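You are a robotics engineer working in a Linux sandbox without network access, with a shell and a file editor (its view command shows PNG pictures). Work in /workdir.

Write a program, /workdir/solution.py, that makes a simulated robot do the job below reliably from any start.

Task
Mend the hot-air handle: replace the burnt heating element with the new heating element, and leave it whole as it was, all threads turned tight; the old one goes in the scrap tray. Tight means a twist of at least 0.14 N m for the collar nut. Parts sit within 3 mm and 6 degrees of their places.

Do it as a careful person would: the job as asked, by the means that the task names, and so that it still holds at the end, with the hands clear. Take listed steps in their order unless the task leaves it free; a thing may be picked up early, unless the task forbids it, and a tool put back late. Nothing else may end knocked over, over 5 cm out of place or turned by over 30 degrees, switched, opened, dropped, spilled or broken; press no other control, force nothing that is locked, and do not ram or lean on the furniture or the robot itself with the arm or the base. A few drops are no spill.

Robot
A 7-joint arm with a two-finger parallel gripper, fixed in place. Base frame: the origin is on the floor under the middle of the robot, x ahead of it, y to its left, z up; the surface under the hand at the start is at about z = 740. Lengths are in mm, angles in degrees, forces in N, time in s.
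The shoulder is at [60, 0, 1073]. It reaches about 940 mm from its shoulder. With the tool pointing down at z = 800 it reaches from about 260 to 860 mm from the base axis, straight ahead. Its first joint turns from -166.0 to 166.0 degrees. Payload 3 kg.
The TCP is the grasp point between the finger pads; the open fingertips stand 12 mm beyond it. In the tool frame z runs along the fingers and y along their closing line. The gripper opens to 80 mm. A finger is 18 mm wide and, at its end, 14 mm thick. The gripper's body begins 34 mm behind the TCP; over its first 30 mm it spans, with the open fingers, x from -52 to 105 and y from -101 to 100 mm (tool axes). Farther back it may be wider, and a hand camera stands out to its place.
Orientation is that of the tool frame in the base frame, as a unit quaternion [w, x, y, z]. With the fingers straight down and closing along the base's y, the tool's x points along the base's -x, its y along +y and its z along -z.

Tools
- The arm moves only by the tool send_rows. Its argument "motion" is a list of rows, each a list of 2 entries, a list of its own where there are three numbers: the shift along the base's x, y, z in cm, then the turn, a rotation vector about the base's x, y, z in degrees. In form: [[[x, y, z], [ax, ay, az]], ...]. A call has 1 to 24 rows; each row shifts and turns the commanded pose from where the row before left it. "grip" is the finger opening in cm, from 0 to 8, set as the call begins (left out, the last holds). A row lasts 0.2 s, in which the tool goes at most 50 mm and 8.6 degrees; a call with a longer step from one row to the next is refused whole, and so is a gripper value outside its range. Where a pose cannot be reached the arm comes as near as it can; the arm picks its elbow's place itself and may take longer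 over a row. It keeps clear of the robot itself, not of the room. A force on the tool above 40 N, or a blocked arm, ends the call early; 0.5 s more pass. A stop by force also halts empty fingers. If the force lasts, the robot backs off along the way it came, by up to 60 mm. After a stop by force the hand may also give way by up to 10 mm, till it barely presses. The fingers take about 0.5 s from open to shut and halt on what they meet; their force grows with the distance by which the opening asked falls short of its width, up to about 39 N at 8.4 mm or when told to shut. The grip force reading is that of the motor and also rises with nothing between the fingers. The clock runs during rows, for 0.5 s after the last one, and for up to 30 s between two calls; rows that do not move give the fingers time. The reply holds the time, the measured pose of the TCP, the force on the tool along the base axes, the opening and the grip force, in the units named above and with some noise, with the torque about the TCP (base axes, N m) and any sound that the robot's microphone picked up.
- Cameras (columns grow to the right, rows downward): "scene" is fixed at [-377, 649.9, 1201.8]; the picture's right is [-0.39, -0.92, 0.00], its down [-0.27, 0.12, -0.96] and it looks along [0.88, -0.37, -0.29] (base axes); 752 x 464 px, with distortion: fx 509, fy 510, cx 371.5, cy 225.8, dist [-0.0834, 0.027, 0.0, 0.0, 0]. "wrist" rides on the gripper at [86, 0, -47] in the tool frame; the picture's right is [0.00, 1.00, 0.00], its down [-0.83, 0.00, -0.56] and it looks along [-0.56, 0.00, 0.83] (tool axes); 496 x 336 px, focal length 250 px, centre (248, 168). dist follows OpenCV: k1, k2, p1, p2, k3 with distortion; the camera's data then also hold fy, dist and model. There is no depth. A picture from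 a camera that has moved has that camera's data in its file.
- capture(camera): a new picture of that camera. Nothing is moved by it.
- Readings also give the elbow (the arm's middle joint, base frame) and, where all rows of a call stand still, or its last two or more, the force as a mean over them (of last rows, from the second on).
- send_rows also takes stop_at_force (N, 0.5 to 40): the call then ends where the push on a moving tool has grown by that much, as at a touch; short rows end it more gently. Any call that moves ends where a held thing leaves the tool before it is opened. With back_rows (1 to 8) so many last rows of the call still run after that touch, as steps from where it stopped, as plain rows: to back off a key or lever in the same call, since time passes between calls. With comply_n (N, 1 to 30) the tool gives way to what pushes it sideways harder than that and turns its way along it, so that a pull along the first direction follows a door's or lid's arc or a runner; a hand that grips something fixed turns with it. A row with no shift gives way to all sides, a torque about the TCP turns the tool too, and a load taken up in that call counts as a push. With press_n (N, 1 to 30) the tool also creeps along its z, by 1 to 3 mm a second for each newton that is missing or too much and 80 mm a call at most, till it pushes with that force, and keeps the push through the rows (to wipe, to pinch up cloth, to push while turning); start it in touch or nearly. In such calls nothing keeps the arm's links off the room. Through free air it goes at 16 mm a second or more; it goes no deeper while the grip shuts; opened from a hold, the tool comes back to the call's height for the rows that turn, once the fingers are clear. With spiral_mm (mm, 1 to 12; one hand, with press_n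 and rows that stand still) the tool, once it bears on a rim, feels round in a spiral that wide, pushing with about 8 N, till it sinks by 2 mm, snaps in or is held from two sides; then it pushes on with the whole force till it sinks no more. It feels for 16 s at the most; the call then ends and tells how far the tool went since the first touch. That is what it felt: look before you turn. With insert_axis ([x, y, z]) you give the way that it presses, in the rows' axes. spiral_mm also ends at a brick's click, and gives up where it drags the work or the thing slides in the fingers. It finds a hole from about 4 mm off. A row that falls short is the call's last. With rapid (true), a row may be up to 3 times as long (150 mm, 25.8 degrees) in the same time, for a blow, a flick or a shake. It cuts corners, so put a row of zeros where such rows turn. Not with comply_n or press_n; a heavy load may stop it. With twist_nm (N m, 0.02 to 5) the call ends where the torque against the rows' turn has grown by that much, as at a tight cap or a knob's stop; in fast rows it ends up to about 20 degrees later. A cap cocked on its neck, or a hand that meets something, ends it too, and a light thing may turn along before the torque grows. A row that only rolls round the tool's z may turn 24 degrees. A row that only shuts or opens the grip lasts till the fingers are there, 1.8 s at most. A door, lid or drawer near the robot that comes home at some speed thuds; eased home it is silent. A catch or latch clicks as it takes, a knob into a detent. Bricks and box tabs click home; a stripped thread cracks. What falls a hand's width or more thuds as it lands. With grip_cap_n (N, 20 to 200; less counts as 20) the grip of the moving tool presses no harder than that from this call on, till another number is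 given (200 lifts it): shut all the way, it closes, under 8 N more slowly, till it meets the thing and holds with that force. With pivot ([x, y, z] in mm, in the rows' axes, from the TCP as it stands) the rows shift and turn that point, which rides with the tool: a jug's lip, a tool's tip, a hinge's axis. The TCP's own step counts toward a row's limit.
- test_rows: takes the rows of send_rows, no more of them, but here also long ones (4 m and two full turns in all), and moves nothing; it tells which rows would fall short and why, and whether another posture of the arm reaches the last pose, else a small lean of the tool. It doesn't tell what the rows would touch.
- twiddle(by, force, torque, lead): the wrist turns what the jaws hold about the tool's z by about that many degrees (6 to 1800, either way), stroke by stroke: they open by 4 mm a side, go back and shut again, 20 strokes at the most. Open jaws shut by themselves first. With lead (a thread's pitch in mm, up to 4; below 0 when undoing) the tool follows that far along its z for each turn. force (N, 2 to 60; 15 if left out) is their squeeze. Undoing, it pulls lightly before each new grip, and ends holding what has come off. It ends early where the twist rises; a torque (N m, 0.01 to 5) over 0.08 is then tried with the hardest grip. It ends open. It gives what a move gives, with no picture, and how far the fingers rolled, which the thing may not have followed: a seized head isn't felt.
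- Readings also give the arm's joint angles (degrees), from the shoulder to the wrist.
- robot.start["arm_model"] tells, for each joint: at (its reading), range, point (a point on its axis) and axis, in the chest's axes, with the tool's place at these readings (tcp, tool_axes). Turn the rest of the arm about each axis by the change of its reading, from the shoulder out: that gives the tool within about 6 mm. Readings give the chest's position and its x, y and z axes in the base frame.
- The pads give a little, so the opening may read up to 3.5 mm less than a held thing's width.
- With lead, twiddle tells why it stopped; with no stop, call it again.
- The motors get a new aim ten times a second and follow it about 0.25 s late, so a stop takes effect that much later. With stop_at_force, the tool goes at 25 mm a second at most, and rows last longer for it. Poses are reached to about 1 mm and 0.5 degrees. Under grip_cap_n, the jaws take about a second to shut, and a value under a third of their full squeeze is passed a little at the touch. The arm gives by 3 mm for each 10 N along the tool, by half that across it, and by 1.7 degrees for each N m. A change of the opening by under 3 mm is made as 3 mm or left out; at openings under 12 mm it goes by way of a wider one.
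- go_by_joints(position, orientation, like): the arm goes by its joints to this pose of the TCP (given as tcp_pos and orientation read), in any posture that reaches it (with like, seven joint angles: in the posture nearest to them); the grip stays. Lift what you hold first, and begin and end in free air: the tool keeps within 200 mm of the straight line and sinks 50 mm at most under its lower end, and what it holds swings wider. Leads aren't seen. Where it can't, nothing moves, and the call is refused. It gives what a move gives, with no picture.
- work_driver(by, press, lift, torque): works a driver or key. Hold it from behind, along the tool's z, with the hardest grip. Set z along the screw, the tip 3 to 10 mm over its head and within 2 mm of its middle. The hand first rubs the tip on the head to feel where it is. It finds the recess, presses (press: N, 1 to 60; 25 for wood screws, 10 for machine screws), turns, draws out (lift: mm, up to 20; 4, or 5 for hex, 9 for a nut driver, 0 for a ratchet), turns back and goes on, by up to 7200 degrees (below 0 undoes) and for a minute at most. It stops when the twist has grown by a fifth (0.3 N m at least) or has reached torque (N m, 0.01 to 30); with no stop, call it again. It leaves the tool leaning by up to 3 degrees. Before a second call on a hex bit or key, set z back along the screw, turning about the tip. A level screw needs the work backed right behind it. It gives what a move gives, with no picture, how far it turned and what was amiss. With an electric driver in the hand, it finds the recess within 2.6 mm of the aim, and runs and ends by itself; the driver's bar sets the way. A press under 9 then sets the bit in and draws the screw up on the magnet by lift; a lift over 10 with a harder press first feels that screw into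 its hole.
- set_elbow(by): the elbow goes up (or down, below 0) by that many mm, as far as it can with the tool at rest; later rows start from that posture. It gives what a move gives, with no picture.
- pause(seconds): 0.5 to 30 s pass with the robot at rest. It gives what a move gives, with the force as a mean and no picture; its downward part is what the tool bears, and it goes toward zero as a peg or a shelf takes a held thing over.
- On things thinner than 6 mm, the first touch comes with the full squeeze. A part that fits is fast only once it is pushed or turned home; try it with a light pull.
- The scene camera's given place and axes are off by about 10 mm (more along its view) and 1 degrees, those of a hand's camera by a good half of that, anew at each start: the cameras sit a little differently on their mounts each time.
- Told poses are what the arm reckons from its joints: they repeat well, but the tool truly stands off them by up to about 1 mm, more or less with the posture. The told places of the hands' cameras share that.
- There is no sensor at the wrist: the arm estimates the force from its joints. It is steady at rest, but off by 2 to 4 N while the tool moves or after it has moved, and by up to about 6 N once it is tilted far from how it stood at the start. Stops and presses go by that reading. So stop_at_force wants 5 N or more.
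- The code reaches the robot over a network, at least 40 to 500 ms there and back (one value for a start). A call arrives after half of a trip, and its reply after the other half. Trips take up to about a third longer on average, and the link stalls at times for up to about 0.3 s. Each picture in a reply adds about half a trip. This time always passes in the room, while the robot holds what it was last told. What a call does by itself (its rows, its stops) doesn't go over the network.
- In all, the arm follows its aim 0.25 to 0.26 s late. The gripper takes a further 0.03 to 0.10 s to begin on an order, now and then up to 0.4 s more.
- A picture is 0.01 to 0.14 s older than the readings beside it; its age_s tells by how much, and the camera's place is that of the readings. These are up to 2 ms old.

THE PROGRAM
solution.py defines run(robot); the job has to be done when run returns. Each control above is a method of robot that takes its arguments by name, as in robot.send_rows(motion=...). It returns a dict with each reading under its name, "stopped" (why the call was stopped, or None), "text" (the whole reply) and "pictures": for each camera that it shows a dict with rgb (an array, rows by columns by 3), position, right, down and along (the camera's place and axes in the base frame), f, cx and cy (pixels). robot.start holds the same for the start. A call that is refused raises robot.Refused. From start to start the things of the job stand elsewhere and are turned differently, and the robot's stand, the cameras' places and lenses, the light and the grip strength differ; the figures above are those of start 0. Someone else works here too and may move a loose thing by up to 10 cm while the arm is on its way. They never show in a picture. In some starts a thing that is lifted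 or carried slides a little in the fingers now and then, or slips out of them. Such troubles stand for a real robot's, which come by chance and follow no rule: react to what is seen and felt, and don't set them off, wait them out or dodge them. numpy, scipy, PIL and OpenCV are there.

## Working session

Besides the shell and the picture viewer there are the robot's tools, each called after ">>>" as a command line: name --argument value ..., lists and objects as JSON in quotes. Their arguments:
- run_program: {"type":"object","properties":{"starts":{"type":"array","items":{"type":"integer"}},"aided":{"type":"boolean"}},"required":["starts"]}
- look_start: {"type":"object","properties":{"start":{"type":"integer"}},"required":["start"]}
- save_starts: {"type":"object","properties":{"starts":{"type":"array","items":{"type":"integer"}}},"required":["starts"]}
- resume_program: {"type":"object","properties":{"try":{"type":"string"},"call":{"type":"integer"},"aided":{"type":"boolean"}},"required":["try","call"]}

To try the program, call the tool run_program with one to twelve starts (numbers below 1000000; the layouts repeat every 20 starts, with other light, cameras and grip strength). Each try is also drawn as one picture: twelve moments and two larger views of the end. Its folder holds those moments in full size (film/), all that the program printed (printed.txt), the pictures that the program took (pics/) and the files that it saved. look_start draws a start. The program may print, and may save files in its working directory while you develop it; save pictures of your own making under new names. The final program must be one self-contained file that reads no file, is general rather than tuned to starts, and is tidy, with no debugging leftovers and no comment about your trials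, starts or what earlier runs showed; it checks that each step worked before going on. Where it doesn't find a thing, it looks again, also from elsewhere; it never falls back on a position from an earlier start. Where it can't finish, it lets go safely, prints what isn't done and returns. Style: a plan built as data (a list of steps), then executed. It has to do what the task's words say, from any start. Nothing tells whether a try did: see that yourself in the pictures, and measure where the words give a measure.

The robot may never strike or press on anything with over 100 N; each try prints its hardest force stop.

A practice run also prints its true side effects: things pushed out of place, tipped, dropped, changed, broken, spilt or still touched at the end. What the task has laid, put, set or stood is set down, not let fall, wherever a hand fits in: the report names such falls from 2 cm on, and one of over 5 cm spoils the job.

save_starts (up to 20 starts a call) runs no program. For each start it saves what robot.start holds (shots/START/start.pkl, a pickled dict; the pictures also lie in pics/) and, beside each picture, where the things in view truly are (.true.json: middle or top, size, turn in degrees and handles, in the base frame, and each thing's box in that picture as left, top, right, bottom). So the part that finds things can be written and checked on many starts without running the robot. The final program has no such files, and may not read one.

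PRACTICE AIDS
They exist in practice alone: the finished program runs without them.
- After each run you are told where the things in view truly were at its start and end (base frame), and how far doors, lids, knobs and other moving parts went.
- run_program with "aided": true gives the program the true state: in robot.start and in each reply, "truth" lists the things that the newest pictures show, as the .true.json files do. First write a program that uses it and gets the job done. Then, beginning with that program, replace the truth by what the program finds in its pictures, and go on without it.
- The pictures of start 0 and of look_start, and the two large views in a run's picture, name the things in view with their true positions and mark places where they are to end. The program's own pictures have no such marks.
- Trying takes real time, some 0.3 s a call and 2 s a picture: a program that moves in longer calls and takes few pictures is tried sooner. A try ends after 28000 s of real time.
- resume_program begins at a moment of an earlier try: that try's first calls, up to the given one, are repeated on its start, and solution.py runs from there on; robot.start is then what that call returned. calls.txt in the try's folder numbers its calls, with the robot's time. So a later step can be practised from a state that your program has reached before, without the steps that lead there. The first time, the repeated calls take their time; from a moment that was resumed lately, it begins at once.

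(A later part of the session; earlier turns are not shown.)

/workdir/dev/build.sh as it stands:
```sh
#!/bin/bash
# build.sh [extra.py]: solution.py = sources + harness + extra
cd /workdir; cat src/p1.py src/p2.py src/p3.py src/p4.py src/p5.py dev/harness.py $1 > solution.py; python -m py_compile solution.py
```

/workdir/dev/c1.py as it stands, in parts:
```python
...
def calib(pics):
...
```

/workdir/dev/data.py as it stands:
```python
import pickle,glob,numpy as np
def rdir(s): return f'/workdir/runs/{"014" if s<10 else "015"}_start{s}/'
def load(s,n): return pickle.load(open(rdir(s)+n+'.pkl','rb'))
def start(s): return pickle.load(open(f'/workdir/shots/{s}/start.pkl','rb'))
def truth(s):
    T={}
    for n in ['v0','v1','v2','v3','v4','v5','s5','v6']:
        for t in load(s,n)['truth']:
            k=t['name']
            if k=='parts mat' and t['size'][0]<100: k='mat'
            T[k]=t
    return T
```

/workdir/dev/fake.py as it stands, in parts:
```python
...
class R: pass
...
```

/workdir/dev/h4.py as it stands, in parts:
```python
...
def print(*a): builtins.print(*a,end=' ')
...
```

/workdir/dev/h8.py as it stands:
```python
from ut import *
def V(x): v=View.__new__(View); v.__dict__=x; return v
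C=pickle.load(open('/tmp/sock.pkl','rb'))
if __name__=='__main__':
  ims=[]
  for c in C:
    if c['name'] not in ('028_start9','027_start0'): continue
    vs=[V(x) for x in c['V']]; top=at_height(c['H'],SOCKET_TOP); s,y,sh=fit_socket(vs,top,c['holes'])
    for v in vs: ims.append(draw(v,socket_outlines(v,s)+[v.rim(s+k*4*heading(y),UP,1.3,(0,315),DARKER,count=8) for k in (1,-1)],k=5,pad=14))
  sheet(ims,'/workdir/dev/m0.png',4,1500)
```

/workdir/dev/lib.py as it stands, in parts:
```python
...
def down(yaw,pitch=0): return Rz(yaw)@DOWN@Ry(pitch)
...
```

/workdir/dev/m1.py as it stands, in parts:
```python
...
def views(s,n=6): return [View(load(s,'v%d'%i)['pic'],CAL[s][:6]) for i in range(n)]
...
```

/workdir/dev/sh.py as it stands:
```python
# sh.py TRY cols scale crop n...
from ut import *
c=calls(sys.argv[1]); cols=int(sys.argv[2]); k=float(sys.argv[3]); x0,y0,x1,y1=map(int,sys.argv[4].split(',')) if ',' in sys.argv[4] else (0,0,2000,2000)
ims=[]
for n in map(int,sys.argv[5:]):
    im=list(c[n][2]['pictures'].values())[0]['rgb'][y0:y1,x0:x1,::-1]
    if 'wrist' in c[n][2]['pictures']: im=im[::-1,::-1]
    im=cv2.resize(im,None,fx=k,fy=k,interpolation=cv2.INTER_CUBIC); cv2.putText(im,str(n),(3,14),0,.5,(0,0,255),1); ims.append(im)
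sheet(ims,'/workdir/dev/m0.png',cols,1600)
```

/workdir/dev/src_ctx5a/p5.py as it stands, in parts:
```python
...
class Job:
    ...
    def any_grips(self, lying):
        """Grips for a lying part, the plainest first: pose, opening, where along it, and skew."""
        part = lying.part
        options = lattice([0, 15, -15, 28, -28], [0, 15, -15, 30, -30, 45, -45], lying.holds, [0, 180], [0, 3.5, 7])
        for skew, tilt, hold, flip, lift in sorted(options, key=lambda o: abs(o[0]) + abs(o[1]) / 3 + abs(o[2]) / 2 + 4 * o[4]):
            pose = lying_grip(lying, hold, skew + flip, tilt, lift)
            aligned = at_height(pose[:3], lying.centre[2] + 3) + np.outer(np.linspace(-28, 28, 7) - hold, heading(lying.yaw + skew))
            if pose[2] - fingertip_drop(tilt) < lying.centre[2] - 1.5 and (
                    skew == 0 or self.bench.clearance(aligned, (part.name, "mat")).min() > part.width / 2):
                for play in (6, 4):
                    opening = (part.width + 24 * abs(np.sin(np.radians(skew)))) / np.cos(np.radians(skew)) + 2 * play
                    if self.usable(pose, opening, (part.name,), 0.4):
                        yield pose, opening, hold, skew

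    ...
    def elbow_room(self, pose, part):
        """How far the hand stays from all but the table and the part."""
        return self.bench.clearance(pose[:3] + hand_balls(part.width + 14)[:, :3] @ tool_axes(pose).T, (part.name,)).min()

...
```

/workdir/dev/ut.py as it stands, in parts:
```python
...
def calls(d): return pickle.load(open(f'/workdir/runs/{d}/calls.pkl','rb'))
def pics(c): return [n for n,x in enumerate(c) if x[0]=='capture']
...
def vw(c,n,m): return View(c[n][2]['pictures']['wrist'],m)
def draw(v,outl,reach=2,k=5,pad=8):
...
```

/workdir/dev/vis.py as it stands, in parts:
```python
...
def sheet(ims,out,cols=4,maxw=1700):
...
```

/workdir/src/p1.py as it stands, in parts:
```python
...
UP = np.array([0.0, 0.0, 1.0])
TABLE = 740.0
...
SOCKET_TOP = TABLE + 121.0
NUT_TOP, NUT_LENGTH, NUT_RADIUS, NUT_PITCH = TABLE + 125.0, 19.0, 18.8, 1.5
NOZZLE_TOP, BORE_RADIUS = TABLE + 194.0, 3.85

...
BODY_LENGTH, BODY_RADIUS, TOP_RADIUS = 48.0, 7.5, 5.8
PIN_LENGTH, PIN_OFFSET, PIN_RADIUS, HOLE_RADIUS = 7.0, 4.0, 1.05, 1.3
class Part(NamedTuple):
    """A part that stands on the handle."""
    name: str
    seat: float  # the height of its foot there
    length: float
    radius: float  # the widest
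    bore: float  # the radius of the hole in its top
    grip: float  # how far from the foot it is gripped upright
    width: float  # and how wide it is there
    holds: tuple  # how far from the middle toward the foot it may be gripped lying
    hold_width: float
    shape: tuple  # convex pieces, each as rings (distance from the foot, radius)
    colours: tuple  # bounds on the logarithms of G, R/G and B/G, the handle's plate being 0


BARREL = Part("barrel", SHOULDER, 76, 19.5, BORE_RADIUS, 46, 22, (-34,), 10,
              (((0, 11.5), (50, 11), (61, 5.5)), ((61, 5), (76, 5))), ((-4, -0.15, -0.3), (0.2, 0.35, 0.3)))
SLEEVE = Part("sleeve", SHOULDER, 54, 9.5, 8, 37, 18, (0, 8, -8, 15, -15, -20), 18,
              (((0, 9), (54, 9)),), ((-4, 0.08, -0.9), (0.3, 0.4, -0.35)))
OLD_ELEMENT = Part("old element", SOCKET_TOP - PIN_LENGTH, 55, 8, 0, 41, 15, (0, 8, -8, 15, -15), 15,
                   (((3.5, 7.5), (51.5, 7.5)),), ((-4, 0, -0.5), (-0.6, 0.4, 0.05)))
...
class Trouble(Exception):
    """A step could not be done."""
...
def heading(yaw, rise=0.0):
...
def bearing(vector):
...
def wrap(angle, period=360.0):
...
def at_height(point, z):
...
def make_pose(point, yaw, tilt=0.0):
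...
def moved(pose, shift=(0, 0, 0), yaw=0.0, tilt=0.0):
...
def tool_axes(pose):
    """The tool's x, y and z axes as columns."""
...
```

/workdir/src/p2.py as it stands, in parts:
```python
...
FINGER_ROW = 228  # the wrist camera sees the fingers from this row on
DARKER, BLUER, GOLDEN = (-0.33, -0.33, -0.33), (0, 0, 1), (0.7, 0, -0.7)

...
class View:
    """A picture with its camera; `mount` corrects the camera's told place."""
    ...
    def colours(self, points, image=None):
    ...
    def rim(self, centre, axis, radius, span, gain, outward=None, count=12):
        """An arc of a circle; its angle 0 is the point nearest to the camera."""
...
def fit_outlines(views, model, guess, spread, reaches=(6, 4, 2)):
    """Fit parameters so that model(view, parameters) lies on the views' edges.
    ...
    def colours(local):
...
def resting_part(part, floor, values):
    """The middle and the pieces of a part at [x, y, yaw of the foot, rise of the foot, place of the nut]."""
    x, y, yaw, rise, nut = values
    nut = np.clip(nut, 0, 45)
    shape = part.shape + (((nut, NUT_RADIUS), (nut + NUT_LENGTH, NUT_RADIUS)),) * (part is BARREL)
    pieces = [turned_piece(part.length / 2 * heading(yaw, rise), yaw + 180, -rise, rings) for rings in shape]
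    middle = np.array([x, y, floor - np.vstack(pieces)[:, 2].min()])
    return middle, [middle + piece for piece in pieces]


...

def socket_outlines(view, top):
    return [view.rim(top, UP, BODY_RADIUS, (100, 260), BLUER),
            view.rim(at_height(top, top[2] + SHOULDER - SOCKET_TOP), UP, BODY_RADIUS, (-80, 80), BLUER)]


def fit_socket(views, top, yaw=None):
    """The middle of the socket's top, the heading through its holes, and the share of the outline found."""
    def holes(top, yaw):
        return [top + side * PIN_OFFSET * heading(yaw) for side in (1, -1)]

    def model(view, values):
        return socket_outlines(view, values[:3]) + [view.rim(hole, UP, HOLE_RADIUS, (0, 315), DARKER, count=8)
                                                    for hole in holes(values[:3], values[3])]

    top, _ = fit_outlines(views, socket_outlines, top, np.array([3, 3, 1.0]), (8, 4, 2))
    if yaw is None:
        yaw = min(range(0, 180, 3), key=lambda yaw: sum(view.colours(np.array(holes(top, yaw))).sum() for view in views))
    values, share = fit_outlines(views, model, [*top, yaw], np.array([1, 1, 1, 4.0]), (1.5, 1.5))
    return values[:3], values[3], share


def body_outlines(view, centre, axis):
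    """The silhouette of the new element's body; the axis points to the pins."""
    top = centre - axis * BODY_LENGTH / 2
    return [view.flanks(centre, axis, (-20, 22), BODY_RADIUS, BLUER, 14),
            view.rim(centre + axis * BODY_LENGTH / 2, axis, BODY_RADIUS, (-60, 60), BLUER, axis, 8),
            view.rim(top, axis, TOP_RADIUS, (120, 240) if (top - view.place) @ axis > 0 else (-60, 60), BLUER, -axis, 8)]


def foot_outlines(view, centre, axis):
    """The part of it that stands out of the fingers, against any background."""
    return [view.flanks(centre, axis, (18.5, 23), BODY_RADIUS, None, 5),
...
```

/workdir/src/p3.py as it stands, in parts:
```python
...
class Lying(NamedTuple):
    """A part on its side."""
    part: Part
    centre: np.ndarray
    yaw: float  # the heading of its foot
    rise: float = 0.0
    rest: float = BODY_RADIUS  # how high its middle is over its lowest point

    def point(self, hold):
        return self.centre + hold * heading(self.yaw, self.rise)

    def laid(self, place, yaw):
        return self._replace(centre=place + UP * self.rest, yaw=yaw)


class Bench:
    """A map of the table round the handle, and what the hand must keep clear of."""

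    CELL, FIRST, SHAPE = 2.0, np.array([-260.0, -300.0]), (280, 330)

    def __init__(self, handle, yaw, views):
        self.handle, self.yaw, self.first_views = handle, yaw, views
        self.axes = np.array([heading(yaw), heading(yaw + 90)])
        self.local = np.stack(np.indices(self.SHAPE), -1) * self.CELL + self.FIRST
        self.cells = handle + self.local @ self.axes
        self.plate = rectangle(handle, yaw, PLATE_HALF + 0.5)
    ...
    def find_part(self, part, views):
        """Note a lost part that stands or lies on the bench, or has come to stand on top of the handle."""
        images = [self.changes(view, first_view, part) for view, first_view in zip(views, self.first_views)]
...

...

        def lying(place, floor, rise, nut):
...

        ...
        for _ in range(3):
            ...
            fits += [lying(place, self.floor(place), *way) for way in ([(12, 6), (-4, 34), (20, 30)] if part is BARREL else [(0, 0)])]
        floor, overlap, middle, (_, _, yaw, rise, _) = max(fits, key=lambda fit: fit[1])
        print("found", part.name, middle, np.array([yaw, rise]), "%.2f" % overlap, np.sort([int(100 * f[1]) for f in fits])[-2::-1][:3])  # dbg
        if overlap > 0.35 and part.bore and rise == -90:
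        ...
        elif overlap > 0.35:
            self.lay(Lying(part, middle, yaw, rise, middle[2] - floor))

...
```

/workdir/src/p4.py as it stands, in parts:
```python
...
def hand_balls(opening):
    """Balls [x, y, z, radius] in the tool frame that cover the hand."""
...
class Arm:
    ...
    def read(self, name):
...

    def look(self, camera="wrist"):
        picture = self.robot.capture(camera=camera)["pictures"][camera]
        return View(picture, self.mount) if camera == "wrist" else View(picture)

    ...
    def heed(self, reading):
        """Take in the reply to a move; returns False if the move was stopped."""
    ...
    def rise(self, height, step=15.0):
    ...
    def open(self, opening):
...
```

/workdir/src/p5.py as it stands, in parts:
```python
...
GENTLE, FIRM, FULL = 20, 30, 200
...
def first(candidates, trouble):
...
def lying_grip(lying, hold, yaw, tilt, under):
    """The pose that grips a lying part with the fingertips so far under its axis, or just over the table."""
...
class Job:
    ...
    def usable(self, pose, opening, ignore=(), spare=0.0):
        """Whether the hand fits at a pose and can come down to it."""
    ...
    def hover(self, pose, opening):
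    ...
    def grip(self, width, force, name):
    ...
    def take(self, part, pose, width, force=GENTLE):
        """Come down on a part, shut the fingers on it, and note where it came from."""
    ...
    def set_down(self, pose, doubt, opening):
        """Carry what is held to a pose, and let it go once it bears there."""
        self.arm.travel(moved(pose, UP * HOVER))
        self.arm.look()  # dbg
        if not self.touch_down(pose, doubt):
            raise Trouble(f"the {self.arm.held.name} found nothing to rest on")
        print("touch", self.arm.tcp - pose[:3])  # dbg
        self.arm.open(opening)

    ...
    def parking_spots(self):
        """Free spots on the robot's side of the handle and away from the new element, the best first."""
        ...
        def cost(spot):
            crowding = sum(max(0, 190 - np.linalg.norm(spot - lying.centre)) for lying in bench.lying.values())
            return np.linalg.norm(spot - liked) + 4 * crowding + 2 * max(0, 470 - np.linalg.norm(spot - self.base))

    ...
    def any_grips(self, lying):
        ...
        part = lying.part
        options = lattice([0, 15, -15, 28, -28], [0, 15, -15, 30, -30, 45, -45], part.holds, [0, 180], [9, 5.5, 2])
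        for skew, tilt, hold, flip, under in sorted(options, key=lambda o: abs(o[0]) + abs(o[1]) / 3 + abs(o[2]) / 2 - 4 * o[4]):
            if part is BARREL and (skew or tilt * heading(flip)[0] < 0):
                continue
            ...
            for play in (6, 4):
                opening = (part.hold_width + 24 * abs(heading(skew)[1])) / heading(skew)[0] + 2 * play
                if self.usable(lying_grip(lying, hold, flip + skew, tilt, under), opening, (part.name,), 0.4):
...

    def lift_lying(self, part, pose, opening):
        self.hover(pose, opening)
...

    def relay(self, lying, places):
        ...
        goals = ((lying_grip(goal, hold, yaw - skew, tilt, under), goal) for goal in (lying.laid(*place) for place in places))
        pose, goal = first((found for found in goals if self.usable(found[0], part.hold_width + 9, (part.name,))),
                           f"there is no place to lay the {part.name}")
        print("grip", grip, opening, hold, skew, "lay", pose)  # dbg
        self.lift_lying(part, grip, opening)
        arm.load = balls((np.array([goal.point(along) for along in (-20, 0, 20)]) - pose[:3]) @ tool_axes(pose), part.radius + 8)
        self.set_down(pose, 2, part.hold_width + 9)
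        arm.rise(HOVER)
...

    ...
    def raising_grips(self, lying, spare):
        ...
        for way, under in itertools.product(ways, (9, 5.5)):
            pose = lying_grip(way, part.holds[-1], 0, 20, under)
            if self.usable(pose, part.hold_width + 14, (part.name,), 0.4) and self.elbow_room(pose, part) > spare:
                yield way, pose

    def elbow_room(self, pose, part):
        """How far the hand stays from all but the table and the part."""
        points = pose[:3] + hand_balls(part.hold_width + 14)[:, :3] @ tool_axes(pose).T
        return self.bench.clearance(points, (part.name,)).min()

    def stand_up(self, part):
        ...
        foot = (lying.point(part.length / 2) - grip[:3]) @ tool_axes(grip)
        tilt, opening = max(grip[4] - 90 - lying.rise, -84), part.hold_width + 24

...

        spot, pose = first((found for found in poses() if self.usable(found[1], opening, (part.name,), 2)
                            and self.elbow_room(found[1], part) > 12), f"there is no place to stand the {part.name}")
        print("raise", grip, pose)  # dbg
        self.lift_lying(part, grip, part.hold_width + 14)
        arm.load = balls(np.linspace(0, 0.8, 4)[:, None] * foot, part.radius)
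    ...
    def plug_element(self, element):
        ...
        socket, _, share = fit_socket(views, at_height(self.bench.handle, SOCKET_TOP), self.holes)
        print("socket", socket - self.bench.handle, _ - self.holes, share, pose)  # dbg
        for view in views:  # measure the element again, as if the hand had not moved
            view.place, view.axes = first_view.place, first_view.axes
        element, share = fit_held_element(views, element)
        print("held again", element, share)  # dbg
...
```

```bash
cd /workdir/dev; python - <<'E'
from ut import *
c=calls('028_start9')
print(c[358][2].keys(), c[358][2]['pictures']['wrist'].keys()); print(c[358][2]['text'][-300:])
# camera place told by the capture against the place that follows from the last reading
import glob,os
for d in ['028_start9','028_start7','028_start8','027_start0']:
    c=calls(d); o=[]
    for n in pics(c):
        p=c[n][2]['pictures'].get('wrist'); k=n-1
        while c[k][0]=='capture': k-=1
        r=c[k][2]; R=Rotation.from_quat(np.roll(r['orientation'],-1)).as_matrix()
        o.append((n,(np.array(p['position'])-r['tcp_pos'])@R, p.get('age_s')))
    m=np.median([x[1] for x in o],0); e=[(n,round(float(np.linalg.norm(x-m)),1),a) for n,x,a in o]
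    print(d,len(e),np.median([x[1] for x in e]),[x for x in e if x[1]>0.8])
E
```

```text
dict_keys(['stopped', 'text', 'taken', 'truth', 'pictures']) dict_keys(['position', 'right', 'down', 'along', 'f', 'cx', 'cy', 'age_s', 'rgb'])
taken
028_start9 101 0.3 []
028_start7 80 0.3 []
028_start8 72 0.3 []
027_start0 52 0.3 []
```

```bash
cd /workdir/dev; cat > h10.py <<'E'
from h8 import *
import fake
def alt(view, top): return [view.rim(top, UP, BODY_RADIUS, (0, 345), (0.33,0.33,0.33), count=24)]
fake.socket_outlines=alt
for c in C[-4:]:
    vs=[V(x) for x in c['V']]; top=at_height(c['H'],SOCKET_TOP); o=[]
    for v in vs:
        s,y,sh=fit_socket([v],top,c['holes']); o.append(f"{(s-top)@v.axes} {y-c['holes']:5.1f} {sh:.2f}")
    print(c['name'],*o,sep=' | ')
c=calls('028_start9')
for n in (357,359,457,459): print(c[n][2]['tcp_pos'],c[n][2]['orientation'],c[n][2]['joint angles'],c[n+1][2]['pictures']['wrist']['age_s'],np.array(c[n+1][2]['pictures']['wrist']['position']),np.array(c[n+1][2]['pictures']['wrist']['along']))
E
python h10.py; python sh.py 028_start9 4 0.8 all 358 360 458 460
```

```text
028_start7 | [ 0.91  0.29 -1.93]  -0.8 0.97 | [-0.83  0.62 -2.05]   0.4 0.97
028_start8 | [-0.01  0.71 -1.81]   0.4 1.00 | [-0.95  0.31 -1.71]  -0.4 0.97
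028_start9 | [ 1.09  0.87 -2.51]   2.1 1.00 | [-0.49  0.04 -2.35]   2.7 0.97
028_start9 | [ 0.99  0.47 -2.16]  -3.3 0.97 | [-0.75  0.14 -2.3 ]   0.7 0.95
[332.9, 537.0, 922.8] [-0.01, 0.925, -0.02, -0.38] [25.1, 39.2, 33.4, 94.6, 17.4, 76.8, -128.7] 0.097 [429.5 533.1 897.1] [-0.98  0.04 -0.19]
[335.4, 597.2, 922.8] [-0.01, 0.925, -0.02, -0.38] [31.4, 48.4, 33.0, 79.5, 14.8, 80.5, -123.3] 0.076 [431.5 593.6 896.6] [-0.98  0.04 -0.19]
[330.8, 537.1, 923.9] [-0.024, 0.923, -0.054, -0.381] [26.5, 36.6, 30.8, 97.6, 21.9, 74.1, -128.3] 0.098 [426.5 526.2 897.6] [-0.98  0.11 -0.19]
[337.8, 596.2, 923.3] [-0.022, 0.923, -0.056, -0.38] [32.1, 45.9, 30.4, 82.6, 18.9, 77.4, -122.4] 0.087 [433.4 585.3 897. ] [-0.97  0.12 -0.19]
```

View /workdir/dev/m0.png

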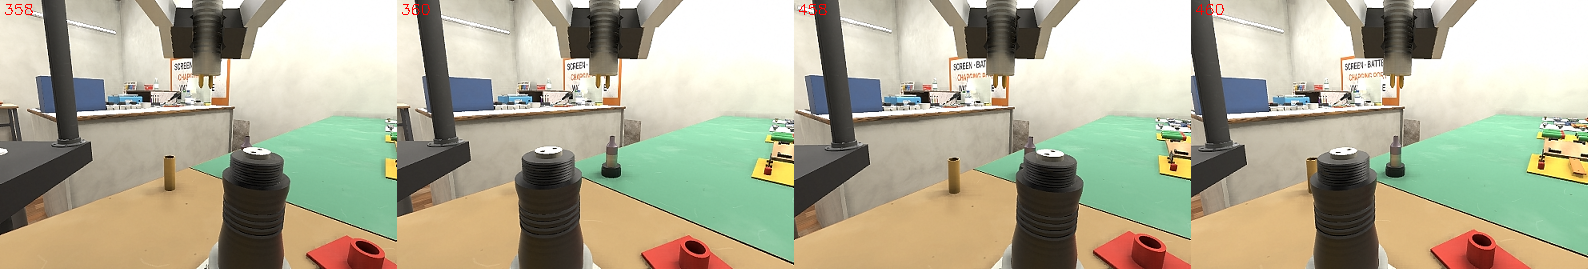

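```bash
cd /workdir/dev; python - <<'E'
from ut import *
for d in ['028_start9','028_start7']:
    c=calls(d); o=[]
    for n in pics(c):
        p=c[n][2]['pictures'].get('wrist'); k=n-1
        while c[k][0]=='capture': k-=1
        r=c[k][2]; R=Rotation.from_quat(np.roll(r['orientation'],-1)).as_matrix(); v=View(p)
        o.append((n,(v.place-r['tcp_pos'])@R, Rotation.from_matrix(R.T@v.axes)))
    m=np.median([x[1] for x in o],0); mr=Rotation.concatenate([x[2] for x in o]).mean()
    e=np.array([(n,np.linalg.norm(x-m),np.degrees((r*mr.inv()).magnitude())) for n,x,r in o])
    print(d,np.percentile(e[:,1:],[50,90,100],axis=0).T, e[np.isin(e[:,0],[358,360,458,460])].ravel())
c=calls('028_start9'); print(c[358][2]['pictures']['wrist']['along'],c[358][2]['pictures']['wrist']['position'])
E
```

```text
028_start9 [[0.28 0.44 0.64]
 [0.08 0.11 0.15]] [358.     0.56   0.09 360.     0.21   0.03 458.     0.22   0.11 460.     0.21   0.11]
028_start7 [[0.28 0.45 0.6 ]
 [0.08 0.13 0.18]] []
[-0.98  0.04 -0.19] [429.5 533.1 897.1]
```

```bash
cd /workdir; cat > dev/ed.py <<'E'
class F:
    def __init__(s,n): s.p=f'/workdir/src/p{n}.py'; s.s=open(s.p).read()
    def sub(s,a,b,n=1):
        assert s.s.count(a)==n,(s.s.count(a),a); s.s=s.s.replace(a,b); s.save()
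    def between(s,a,b,new):
        i=s.s.index(a); j=s.s.index(b,i) if b else len(s.s); s.s=s.s[:i]+new+s.s[j:]; s.save()
    def save(s): open(s.p,'w').write(s.s)
p1,p2,p3,p4,p5=[F(n) for n in (1,2,3,4,5)]
E
cd dev; python - <<'E'
from ed import *
p2.between("def socket_outlines(","def body_outlines(",'''def fit_socket(views, top, yaw=None):
    """The middle of the socket's top, the heading through its holes, and the share of the outline found.

    Each view has a height of its own for it, as they look at it from low down.
    """
    def middle(view, values):
        return at_height(values, values[3 + views.index(view)])

    def holes(view, values, yaw):
        return np.array([middle(view, values) + side * PIN_OFFSET * heading(yaw) for side in (1, -1)])

    def rim(view, values):
        return [view.rim(middle(view, values), UP, BODY_RADIUS, (0, 345), LIGHTER, count=24)]

    def rim_and_holes(view, values):
        return rim(view, values) + [view.rim(hole, UP, HOLE_RADIUS, (0, 315), DARKER, count=8) for hole in holes(view, values, values[2])]

    ones = np.ones(len(views))
    values, _ = fit_outlines(views, rim, np.r_[top[:2], 0, top[2] * ones], np.r_[3, 3, 1, ones], (8, 4, 2))
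    values[2] = yaw if yaw is not None else min(
        range(0, 180, 3), key=lambda yaw: sum(view.colours(holes(view, values, yaw)).sum() for view in views))
    values, share = fit_outlines(views, rim_and_holes, values, np.r_[1, 1, 4, ones], (1.5, 1.5))
    return at_height(values, values[3:].mean()), values[2], share


''')
p2.sub("DARKER, BLUER, GOLDEN = (-0.33, -0.33, -0.33), (0, 0, 1), (0.7, 0, -0.7)","LIGHTER, DARKER, BLUER, GOLDEN = (0.33,) * 3, (-0.33,) * 3, (0, 0, 1), (0.7, 0, -0.7)")
p2.sub("nut = np.clip(nut, 0, 45)","nut = np.clip(nut, 0, 50)")
p1.sub('''    holds: tuple  # how far from the middle toward the foot it may be gripped lying
    hold_width: float
''','')
p1.sub("46, 22, (-34,), 10,","46, 22,")
p1.sub("37, 18, (0, 8, -8, 15, -15, -20), 18,","37, 18,")
p1.sub("41, 15, (0, 8, -8, 15, -15), 15,","41, 15,")
p1.sub("NOZZLE_TOP, BORE_RADIUS = TABLE + 194.0, 3.85","NOZZLE_TOP, NOZZLE_RADIUS, BORE_RADIUS = TABLE + 194.0, 5.0, 3.85")
p1.sub("((61, 5), (76, 5))","((61, NOZZLE_RADIUS), (76, NOZZLE_RADIUS))")
p3.sub('''    rest: float = BODY_RADIUS  # how high its middle is over its lowest point
''','''    rest: float = BODY_RADIUS  # how high its middle is over its lowest point
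    nut: float = 0.0  # how far from the barrel's foot the nut begins

    @property
    def by_nozzle(self):
        """Whether the nut leaves only the barrel's nozzle free to be gripped."""
        return self.part is BARREL and self.nut > 24

    @property
    def holds(self):
        """How far from the middle toward the foot it may be gripped; the last is the nearest to the top."""
        if self.part is BARREL:
            return (-32 if self.by_nozzle else min(7 - self.nut, -11),)
        return 0, 8, -8, 15, -15, -20

    @property
    def width(self):
        return 2 * NOZZLE_RADIUS if self.by_nozzle else self.part.width
''')
p3.sub("(_, _, yaw, rise, _) = max(fits","(_, _, yaw, rise, nut) = max(fits")
p3.sub("np.array([yaw, rise])","np.array([yaw, rise, nut])")
p3.sub("Lying(part, middle, yaw, rise, middle[2] - floor)","Lying(part, middle, yaw, rise, middle[2] - floor, nut)")
p5.sub("part.holds, [0, 180]","lying.holds, [0, 180]")
p5.sub("if part is BARREL and (skew or tilt * heading(flip)[0] < 0):","if part is BARREL and (skew or not 0 <= tilt * heading(flip)[0] <= (15 if lying.by_nozzle else 45)):")
p5.sub("opening = (part.hold_width + 24","opening = (lying.width + 24")
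p5.between("    def lift_lying(","        self.arm.look()  # dbg\n        self.arm.rise(40, 8)\n\n    def relay",'''    def lift_lying(self, lying, pose, opening):
        self.hover(pose, opening)
        self.arm.look()  # dbg
        self.take(lying.part, pose, lying.width, FIRM if lying.part is BARREL else GENTLE)
''')
p5.sub("self.usable(found[0], part.hold_width + 9,","self.usable(found[0], lying.width + 9,")
p5.sub("self.lift_lying(part, grip, opening)","self.lift_lying(lying, grip, opening)")
p5.sub("self.set_down(pose, 2, part.hold_width + 9)","self.set_down(pose, 2, lying.width + 9)")
p5.sub("lying_grip(way, part.holds[-1], 0, 20, under)","lying_grip(way, lying.holds[-1], 0, 20, under)")
p5.sub("self.usable(pose, part.hold_width + 14, (part.name,), 0.4)","self.usable(pose, lying.width + 14, (part.name,), 0.4)")
p5.sub("hand_balls(part.hold_width + 14)","hand_balls(part.width + 14)")
p5.between("        tilt, opening = max(grip[4]","        spot, pose = first((found for found in poses() if self.usable(found[1], opening",'''        opening = lying.width + 24

        def poses():
            for lean, spot, twist in itertools.product((0, 7, 14), self.parking_spots()[:40], (180, 135, -135, 90, -90)):
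                pose = make_pose(spot, bearing(spot - self.base) + twist, max(grip[4] - 90 - lying.rise + lean, -84))
                yield spot, moved(pose, -tool_axes(pose) @ foot)

''')
p5.sub("self.lift_lying(part, grip, part.hold_width + 14)","self.lift_lying(lying, grip, lying.width + 14)")
p5.sub("2 * max(0, 470 - np.linalg.norm(spot - self.base))","2 * max(0, 410 - np.linalg.norm(spot - self.base))")
p5.sub('''        print("socket", socket - self.bench.handle, _ - self.holes, share, pose)  # dbg
''','''        print("socket", socket - self.bench.handle, _ - self.holes, share, pose)  # dbg
        if share < 0.7:
            raise Trouble("the socket was not seen well")
''')
p4.sub('''    def look(self, camera="wrist"):
''','''    def look(self, camera="wrist"):
        self.heed(self.robot.pause(seconds=0.5))
''')
E
cat > h9.py <<'E'
from h8 import *
for c in C:
    vs=[V(x) for x in c['V']]; top=at_height(c['H'],SOCKET_TOP); s,y,sh=fit_socket(vs,top,c['holes'])
    rs=[fit_socket(vs,top+d,c['holes'])[0] for d in ([2,0,0],[-2,0,0],[0,2,0],[0,-2,0])]
    print(c['name'],f"{s-top} {y-c['holes']:5.1f} {sh:.2f}",np.ptp(rs,axis=0).max().round(2),sep=' | ')
import glob,os
for d in sorted(glob.glob('/workdir/runs/02[578]_*')):
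    L=open(d+'/log.txt').read().split('\n'); P=[int(l.split()[0]) for l in L if ' PIC ' in l and 'find_holes' in l]
    if not P: continue
    c=calls(os.path.basename(d)); m,H,yaw,_=calib(c); s,y,sh=fit_socket([vw(c,P[0],m)],at_height(H,SOCKET_TOP)); print(round(wrap(y-yaw,90),1),round(sh,2),end='; ')
E
python h9.py
```

```text
024_start2 | [ 0.11 -0.2   0.21]  -0.8 1.00 | 0.0
024_start3 | [-0.49 -0.16  0.03]  -0.9 1.00 | 0.0
024_start5 | [0.25 0.01 0.23]   0.6 1.00 | 0.0
025_start21 | [-0.83 -0.29  0.54]  -0.1 1.00 | 0.0
025_start22 | [-0.06  0.17  0.3 ]   1.4 1.00 | 0.0
025_start23 | [-0.83 -0.25  0.11]  -0.2 0.99 | 0.01
025_start24 | [-0.98  0.28  0.06]   0.1 1.00 | 0.0
025_start27 | [ 0.34 -0.07  0.54]  -0.2 0.99 | 0.0
027_start0 | [-1.37  0.43  0.11]   0.8 0.99 | 0.0
027_start1 | [-0.48  0.11  0.05]  -0.4 0.99 | 0.0
027_start2 | [-0.05  0.03  0.09]  -1.0 1.00 | 0.0
028_start7 | [-0.63  0.59 -0.03]  -1.8 0.97 | 0.0
028_start8 | [0.38 0.25 0.35]  -0.2 1.00 | 0.0
028_start9 | [-0.31 -0.19  0.16]   0.9 0.99 | 0.01
028_start9 | [-0.86  0.13 -0.15]  -0.7 0.95 | 0.01
-2.9 0.88; 2.2 0.85; -2.1 0.85; -0.2 1.0; -0.3 1.0; -0.1 1.0; 2.6 0.88; -2.7 0.88; 1.6 1.0; 2.4 0.88; -0.0 1.0; 0.4 1.0; 
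```

```bash
cd /workdir/dev; cat > h11.py <<'E'
from ut import *
import glob,os
ims=[]
for d in sorted(glob.glob('/workdir/runs/02[578]_*'))[:12]:
    L=open(d+'/log.txt').read().split('\n'); P=[int(l.split()[0]) for l in L if ' PIC ' in l and 'find_holes' in l]
    if not P: continue
    c=calls(os.path.basename(d)); m,H,yaw,_=calib(c); v=vw(c,P[0],m); s,y,sh=fit_socket([v],at_height(H,SOCKET_TOP)); print(s-H,round(wrap(y-yaw,90),1),round(sh,2),[l[:40] for l in L if l.startswith('## holes')])
    ims.append(draw(v,[v.rim(s,UP,7.5,(0,345),LIGHTER,count=24)]+[v.rim(s+k*4*heading(y),UP,1.3,(0,315),DARKER,count=8) for k in (1,-1)],k=6,pad=4))
sheet(ims[:6],'/workdir/dev/m0.png',6,1500)
E
python h11.py
```

```text
[ -1.26  -0.45 125.7 ] -2.9 0.88 ['## holes 89.5599276750878 0.875']
[ -0.58  -1.1  125.47] 2.2 0.85 ['## holes 90.06016854174773 0.9']
[ -0.99  -0.7  125.59] -2.1 0.85 ['## holes 89.85397275032506 0.9']
[ -0.24  -0.1  123.7 ] -0.2 1.0 ['## holes 90.07229614530812 1.0']
[ -0.23  -0.26 123.61] -0.3 1.0 ['## holes 89.40983414835463 1.0']
[ -0.96   0.02 124.42] -0.1 1.0 ['## holes 89.61528555192885 1.0']
[ -0.93  -1.   124.59] 2.6 0.88 ['## holes 90.11042331629002 0.9']
[ -0.79  -0.61 124.91] -2.7 0.88 ['## holes 89.96660905960076 0.925']
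[ -0.23  -0.79 124.72] 1.6 1.0 ['## holes 89.9249972473388 1.0']
```

View /workdir/dev/m0.png

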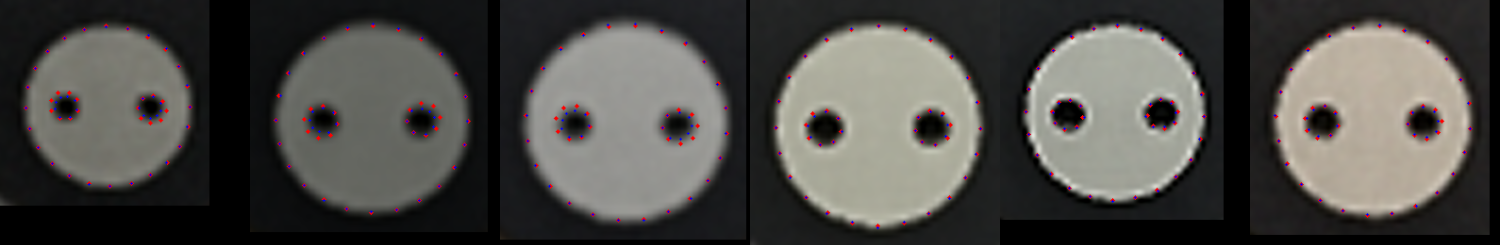

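```bash
cd /workdir/dev; python - <<'E'
from ed import *
p2.between("def fit_socket(","def body_outlines(",'''def fit_socket(views, top, yaw=None):
    """The middle of the socket's top, the heading through its holes, and the share of the outline found.

    The values are x, y, the heading, how far blur swells the light top, and a height for each view.
    """
    def middle(view, values):
        return at_height(values, values[4 + views.index(view)])

    def holes(view, values, yaw):
        return np.array([middle(view, values) + side * PIN_OFFSET * heading(yaw) for side in (1, -1)])

    def rim(view, values):
        return [view.rim(middle(view, values), UP, BODY_RADIUS + values[3], (0, 345), LIGHTER, count=24)]

    def rim_and_holes(view, values):
        return rim(view, values) + [view.rim(hole, UP, HOLE_RADIUS - values[3], (0, 315), DARKER, count=8)
                                    for hole in holes(view, values, values[2])]

    ones = np.ones(len(views))
    values, _ = fit_outlines(views, rim, np.r_[top[:2], 0, 0, top[2] * ones], np.r_[3, 3, 1, 0.3, ones], (8, 4, 2))
    values[2] = yaw if yaw is not None else min(
        range(0, 180, 3), key=lambda yaw: sum(view.colours(holes(view, values, yaw)).sum() for view in views))
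    values, share = fit_outlines(views, rim_and_holes, values, np.r_[1, 1, 4, 0.2, ones], (2, 1.5))
    return at_height(values, values[4:].mean()), values[2], share


''')
E
python h9.py
```

```text
024_start2 | [ 0.01 -0.31  0.17]  -1.2 1.00 | 0.0
024_start3 | [-0.68 -0.34 -0.08]  -1.0 1.00 | 0.0
024_start5 | [ 0.21 -0.    0.22]   0.4 1.00 | 0.0
025_start21 | [-0.96 -0.27  0.49]  -0.3 1.00 | 0.01
025_start22 | [-0.35  0.21  0.19]   1.5 1.00 | 0.01
025_start23 | [-1.02 -0.23  0.04]   0.2 1.00 | 0.0
025_start24 | [-1.05  0.3   0.04]   0.1 1.00 | 0.0
025_start27 | [0.26 0.07 0.47]  -0.1 0.99 | 0.0
027_start0 | [-1.54  0.49  0.  ]   0.3 1.00 | 0.01
027_start1 | [-0.76  0.11 -0.05]   0.0 1.00 | 0.01
027_start2 | [-0.13  0.05  0.07]  -1.0 1.00 | 0.0
028_start7 | [-0.84  0.7  -0.11]   0.2 1.00 | 0.0
028_start8 | [0.34 0.29 0.33]  -0.1 1.00 | 0.0
028_start9 | [-0.53 -0.19  0.12]   0.4 1.00 | 0.01
028_start9 | [-1.05  0.05 -0.2 ]  -0.9 0.99 | 0.0
0.0 1.0; -0.5 1.0; 0.0 1.0; -0.1 1.0; -0.1 1.0; 0.2 1.0; 0.1 1.0; 0.3 1.0; -0.2 1.0; -0.1 1.0; -0.3 1.0; 0.4 1.0; 
```

```bash
cd /workdir; bash dev/build.sh
```

```text
(no output)
```

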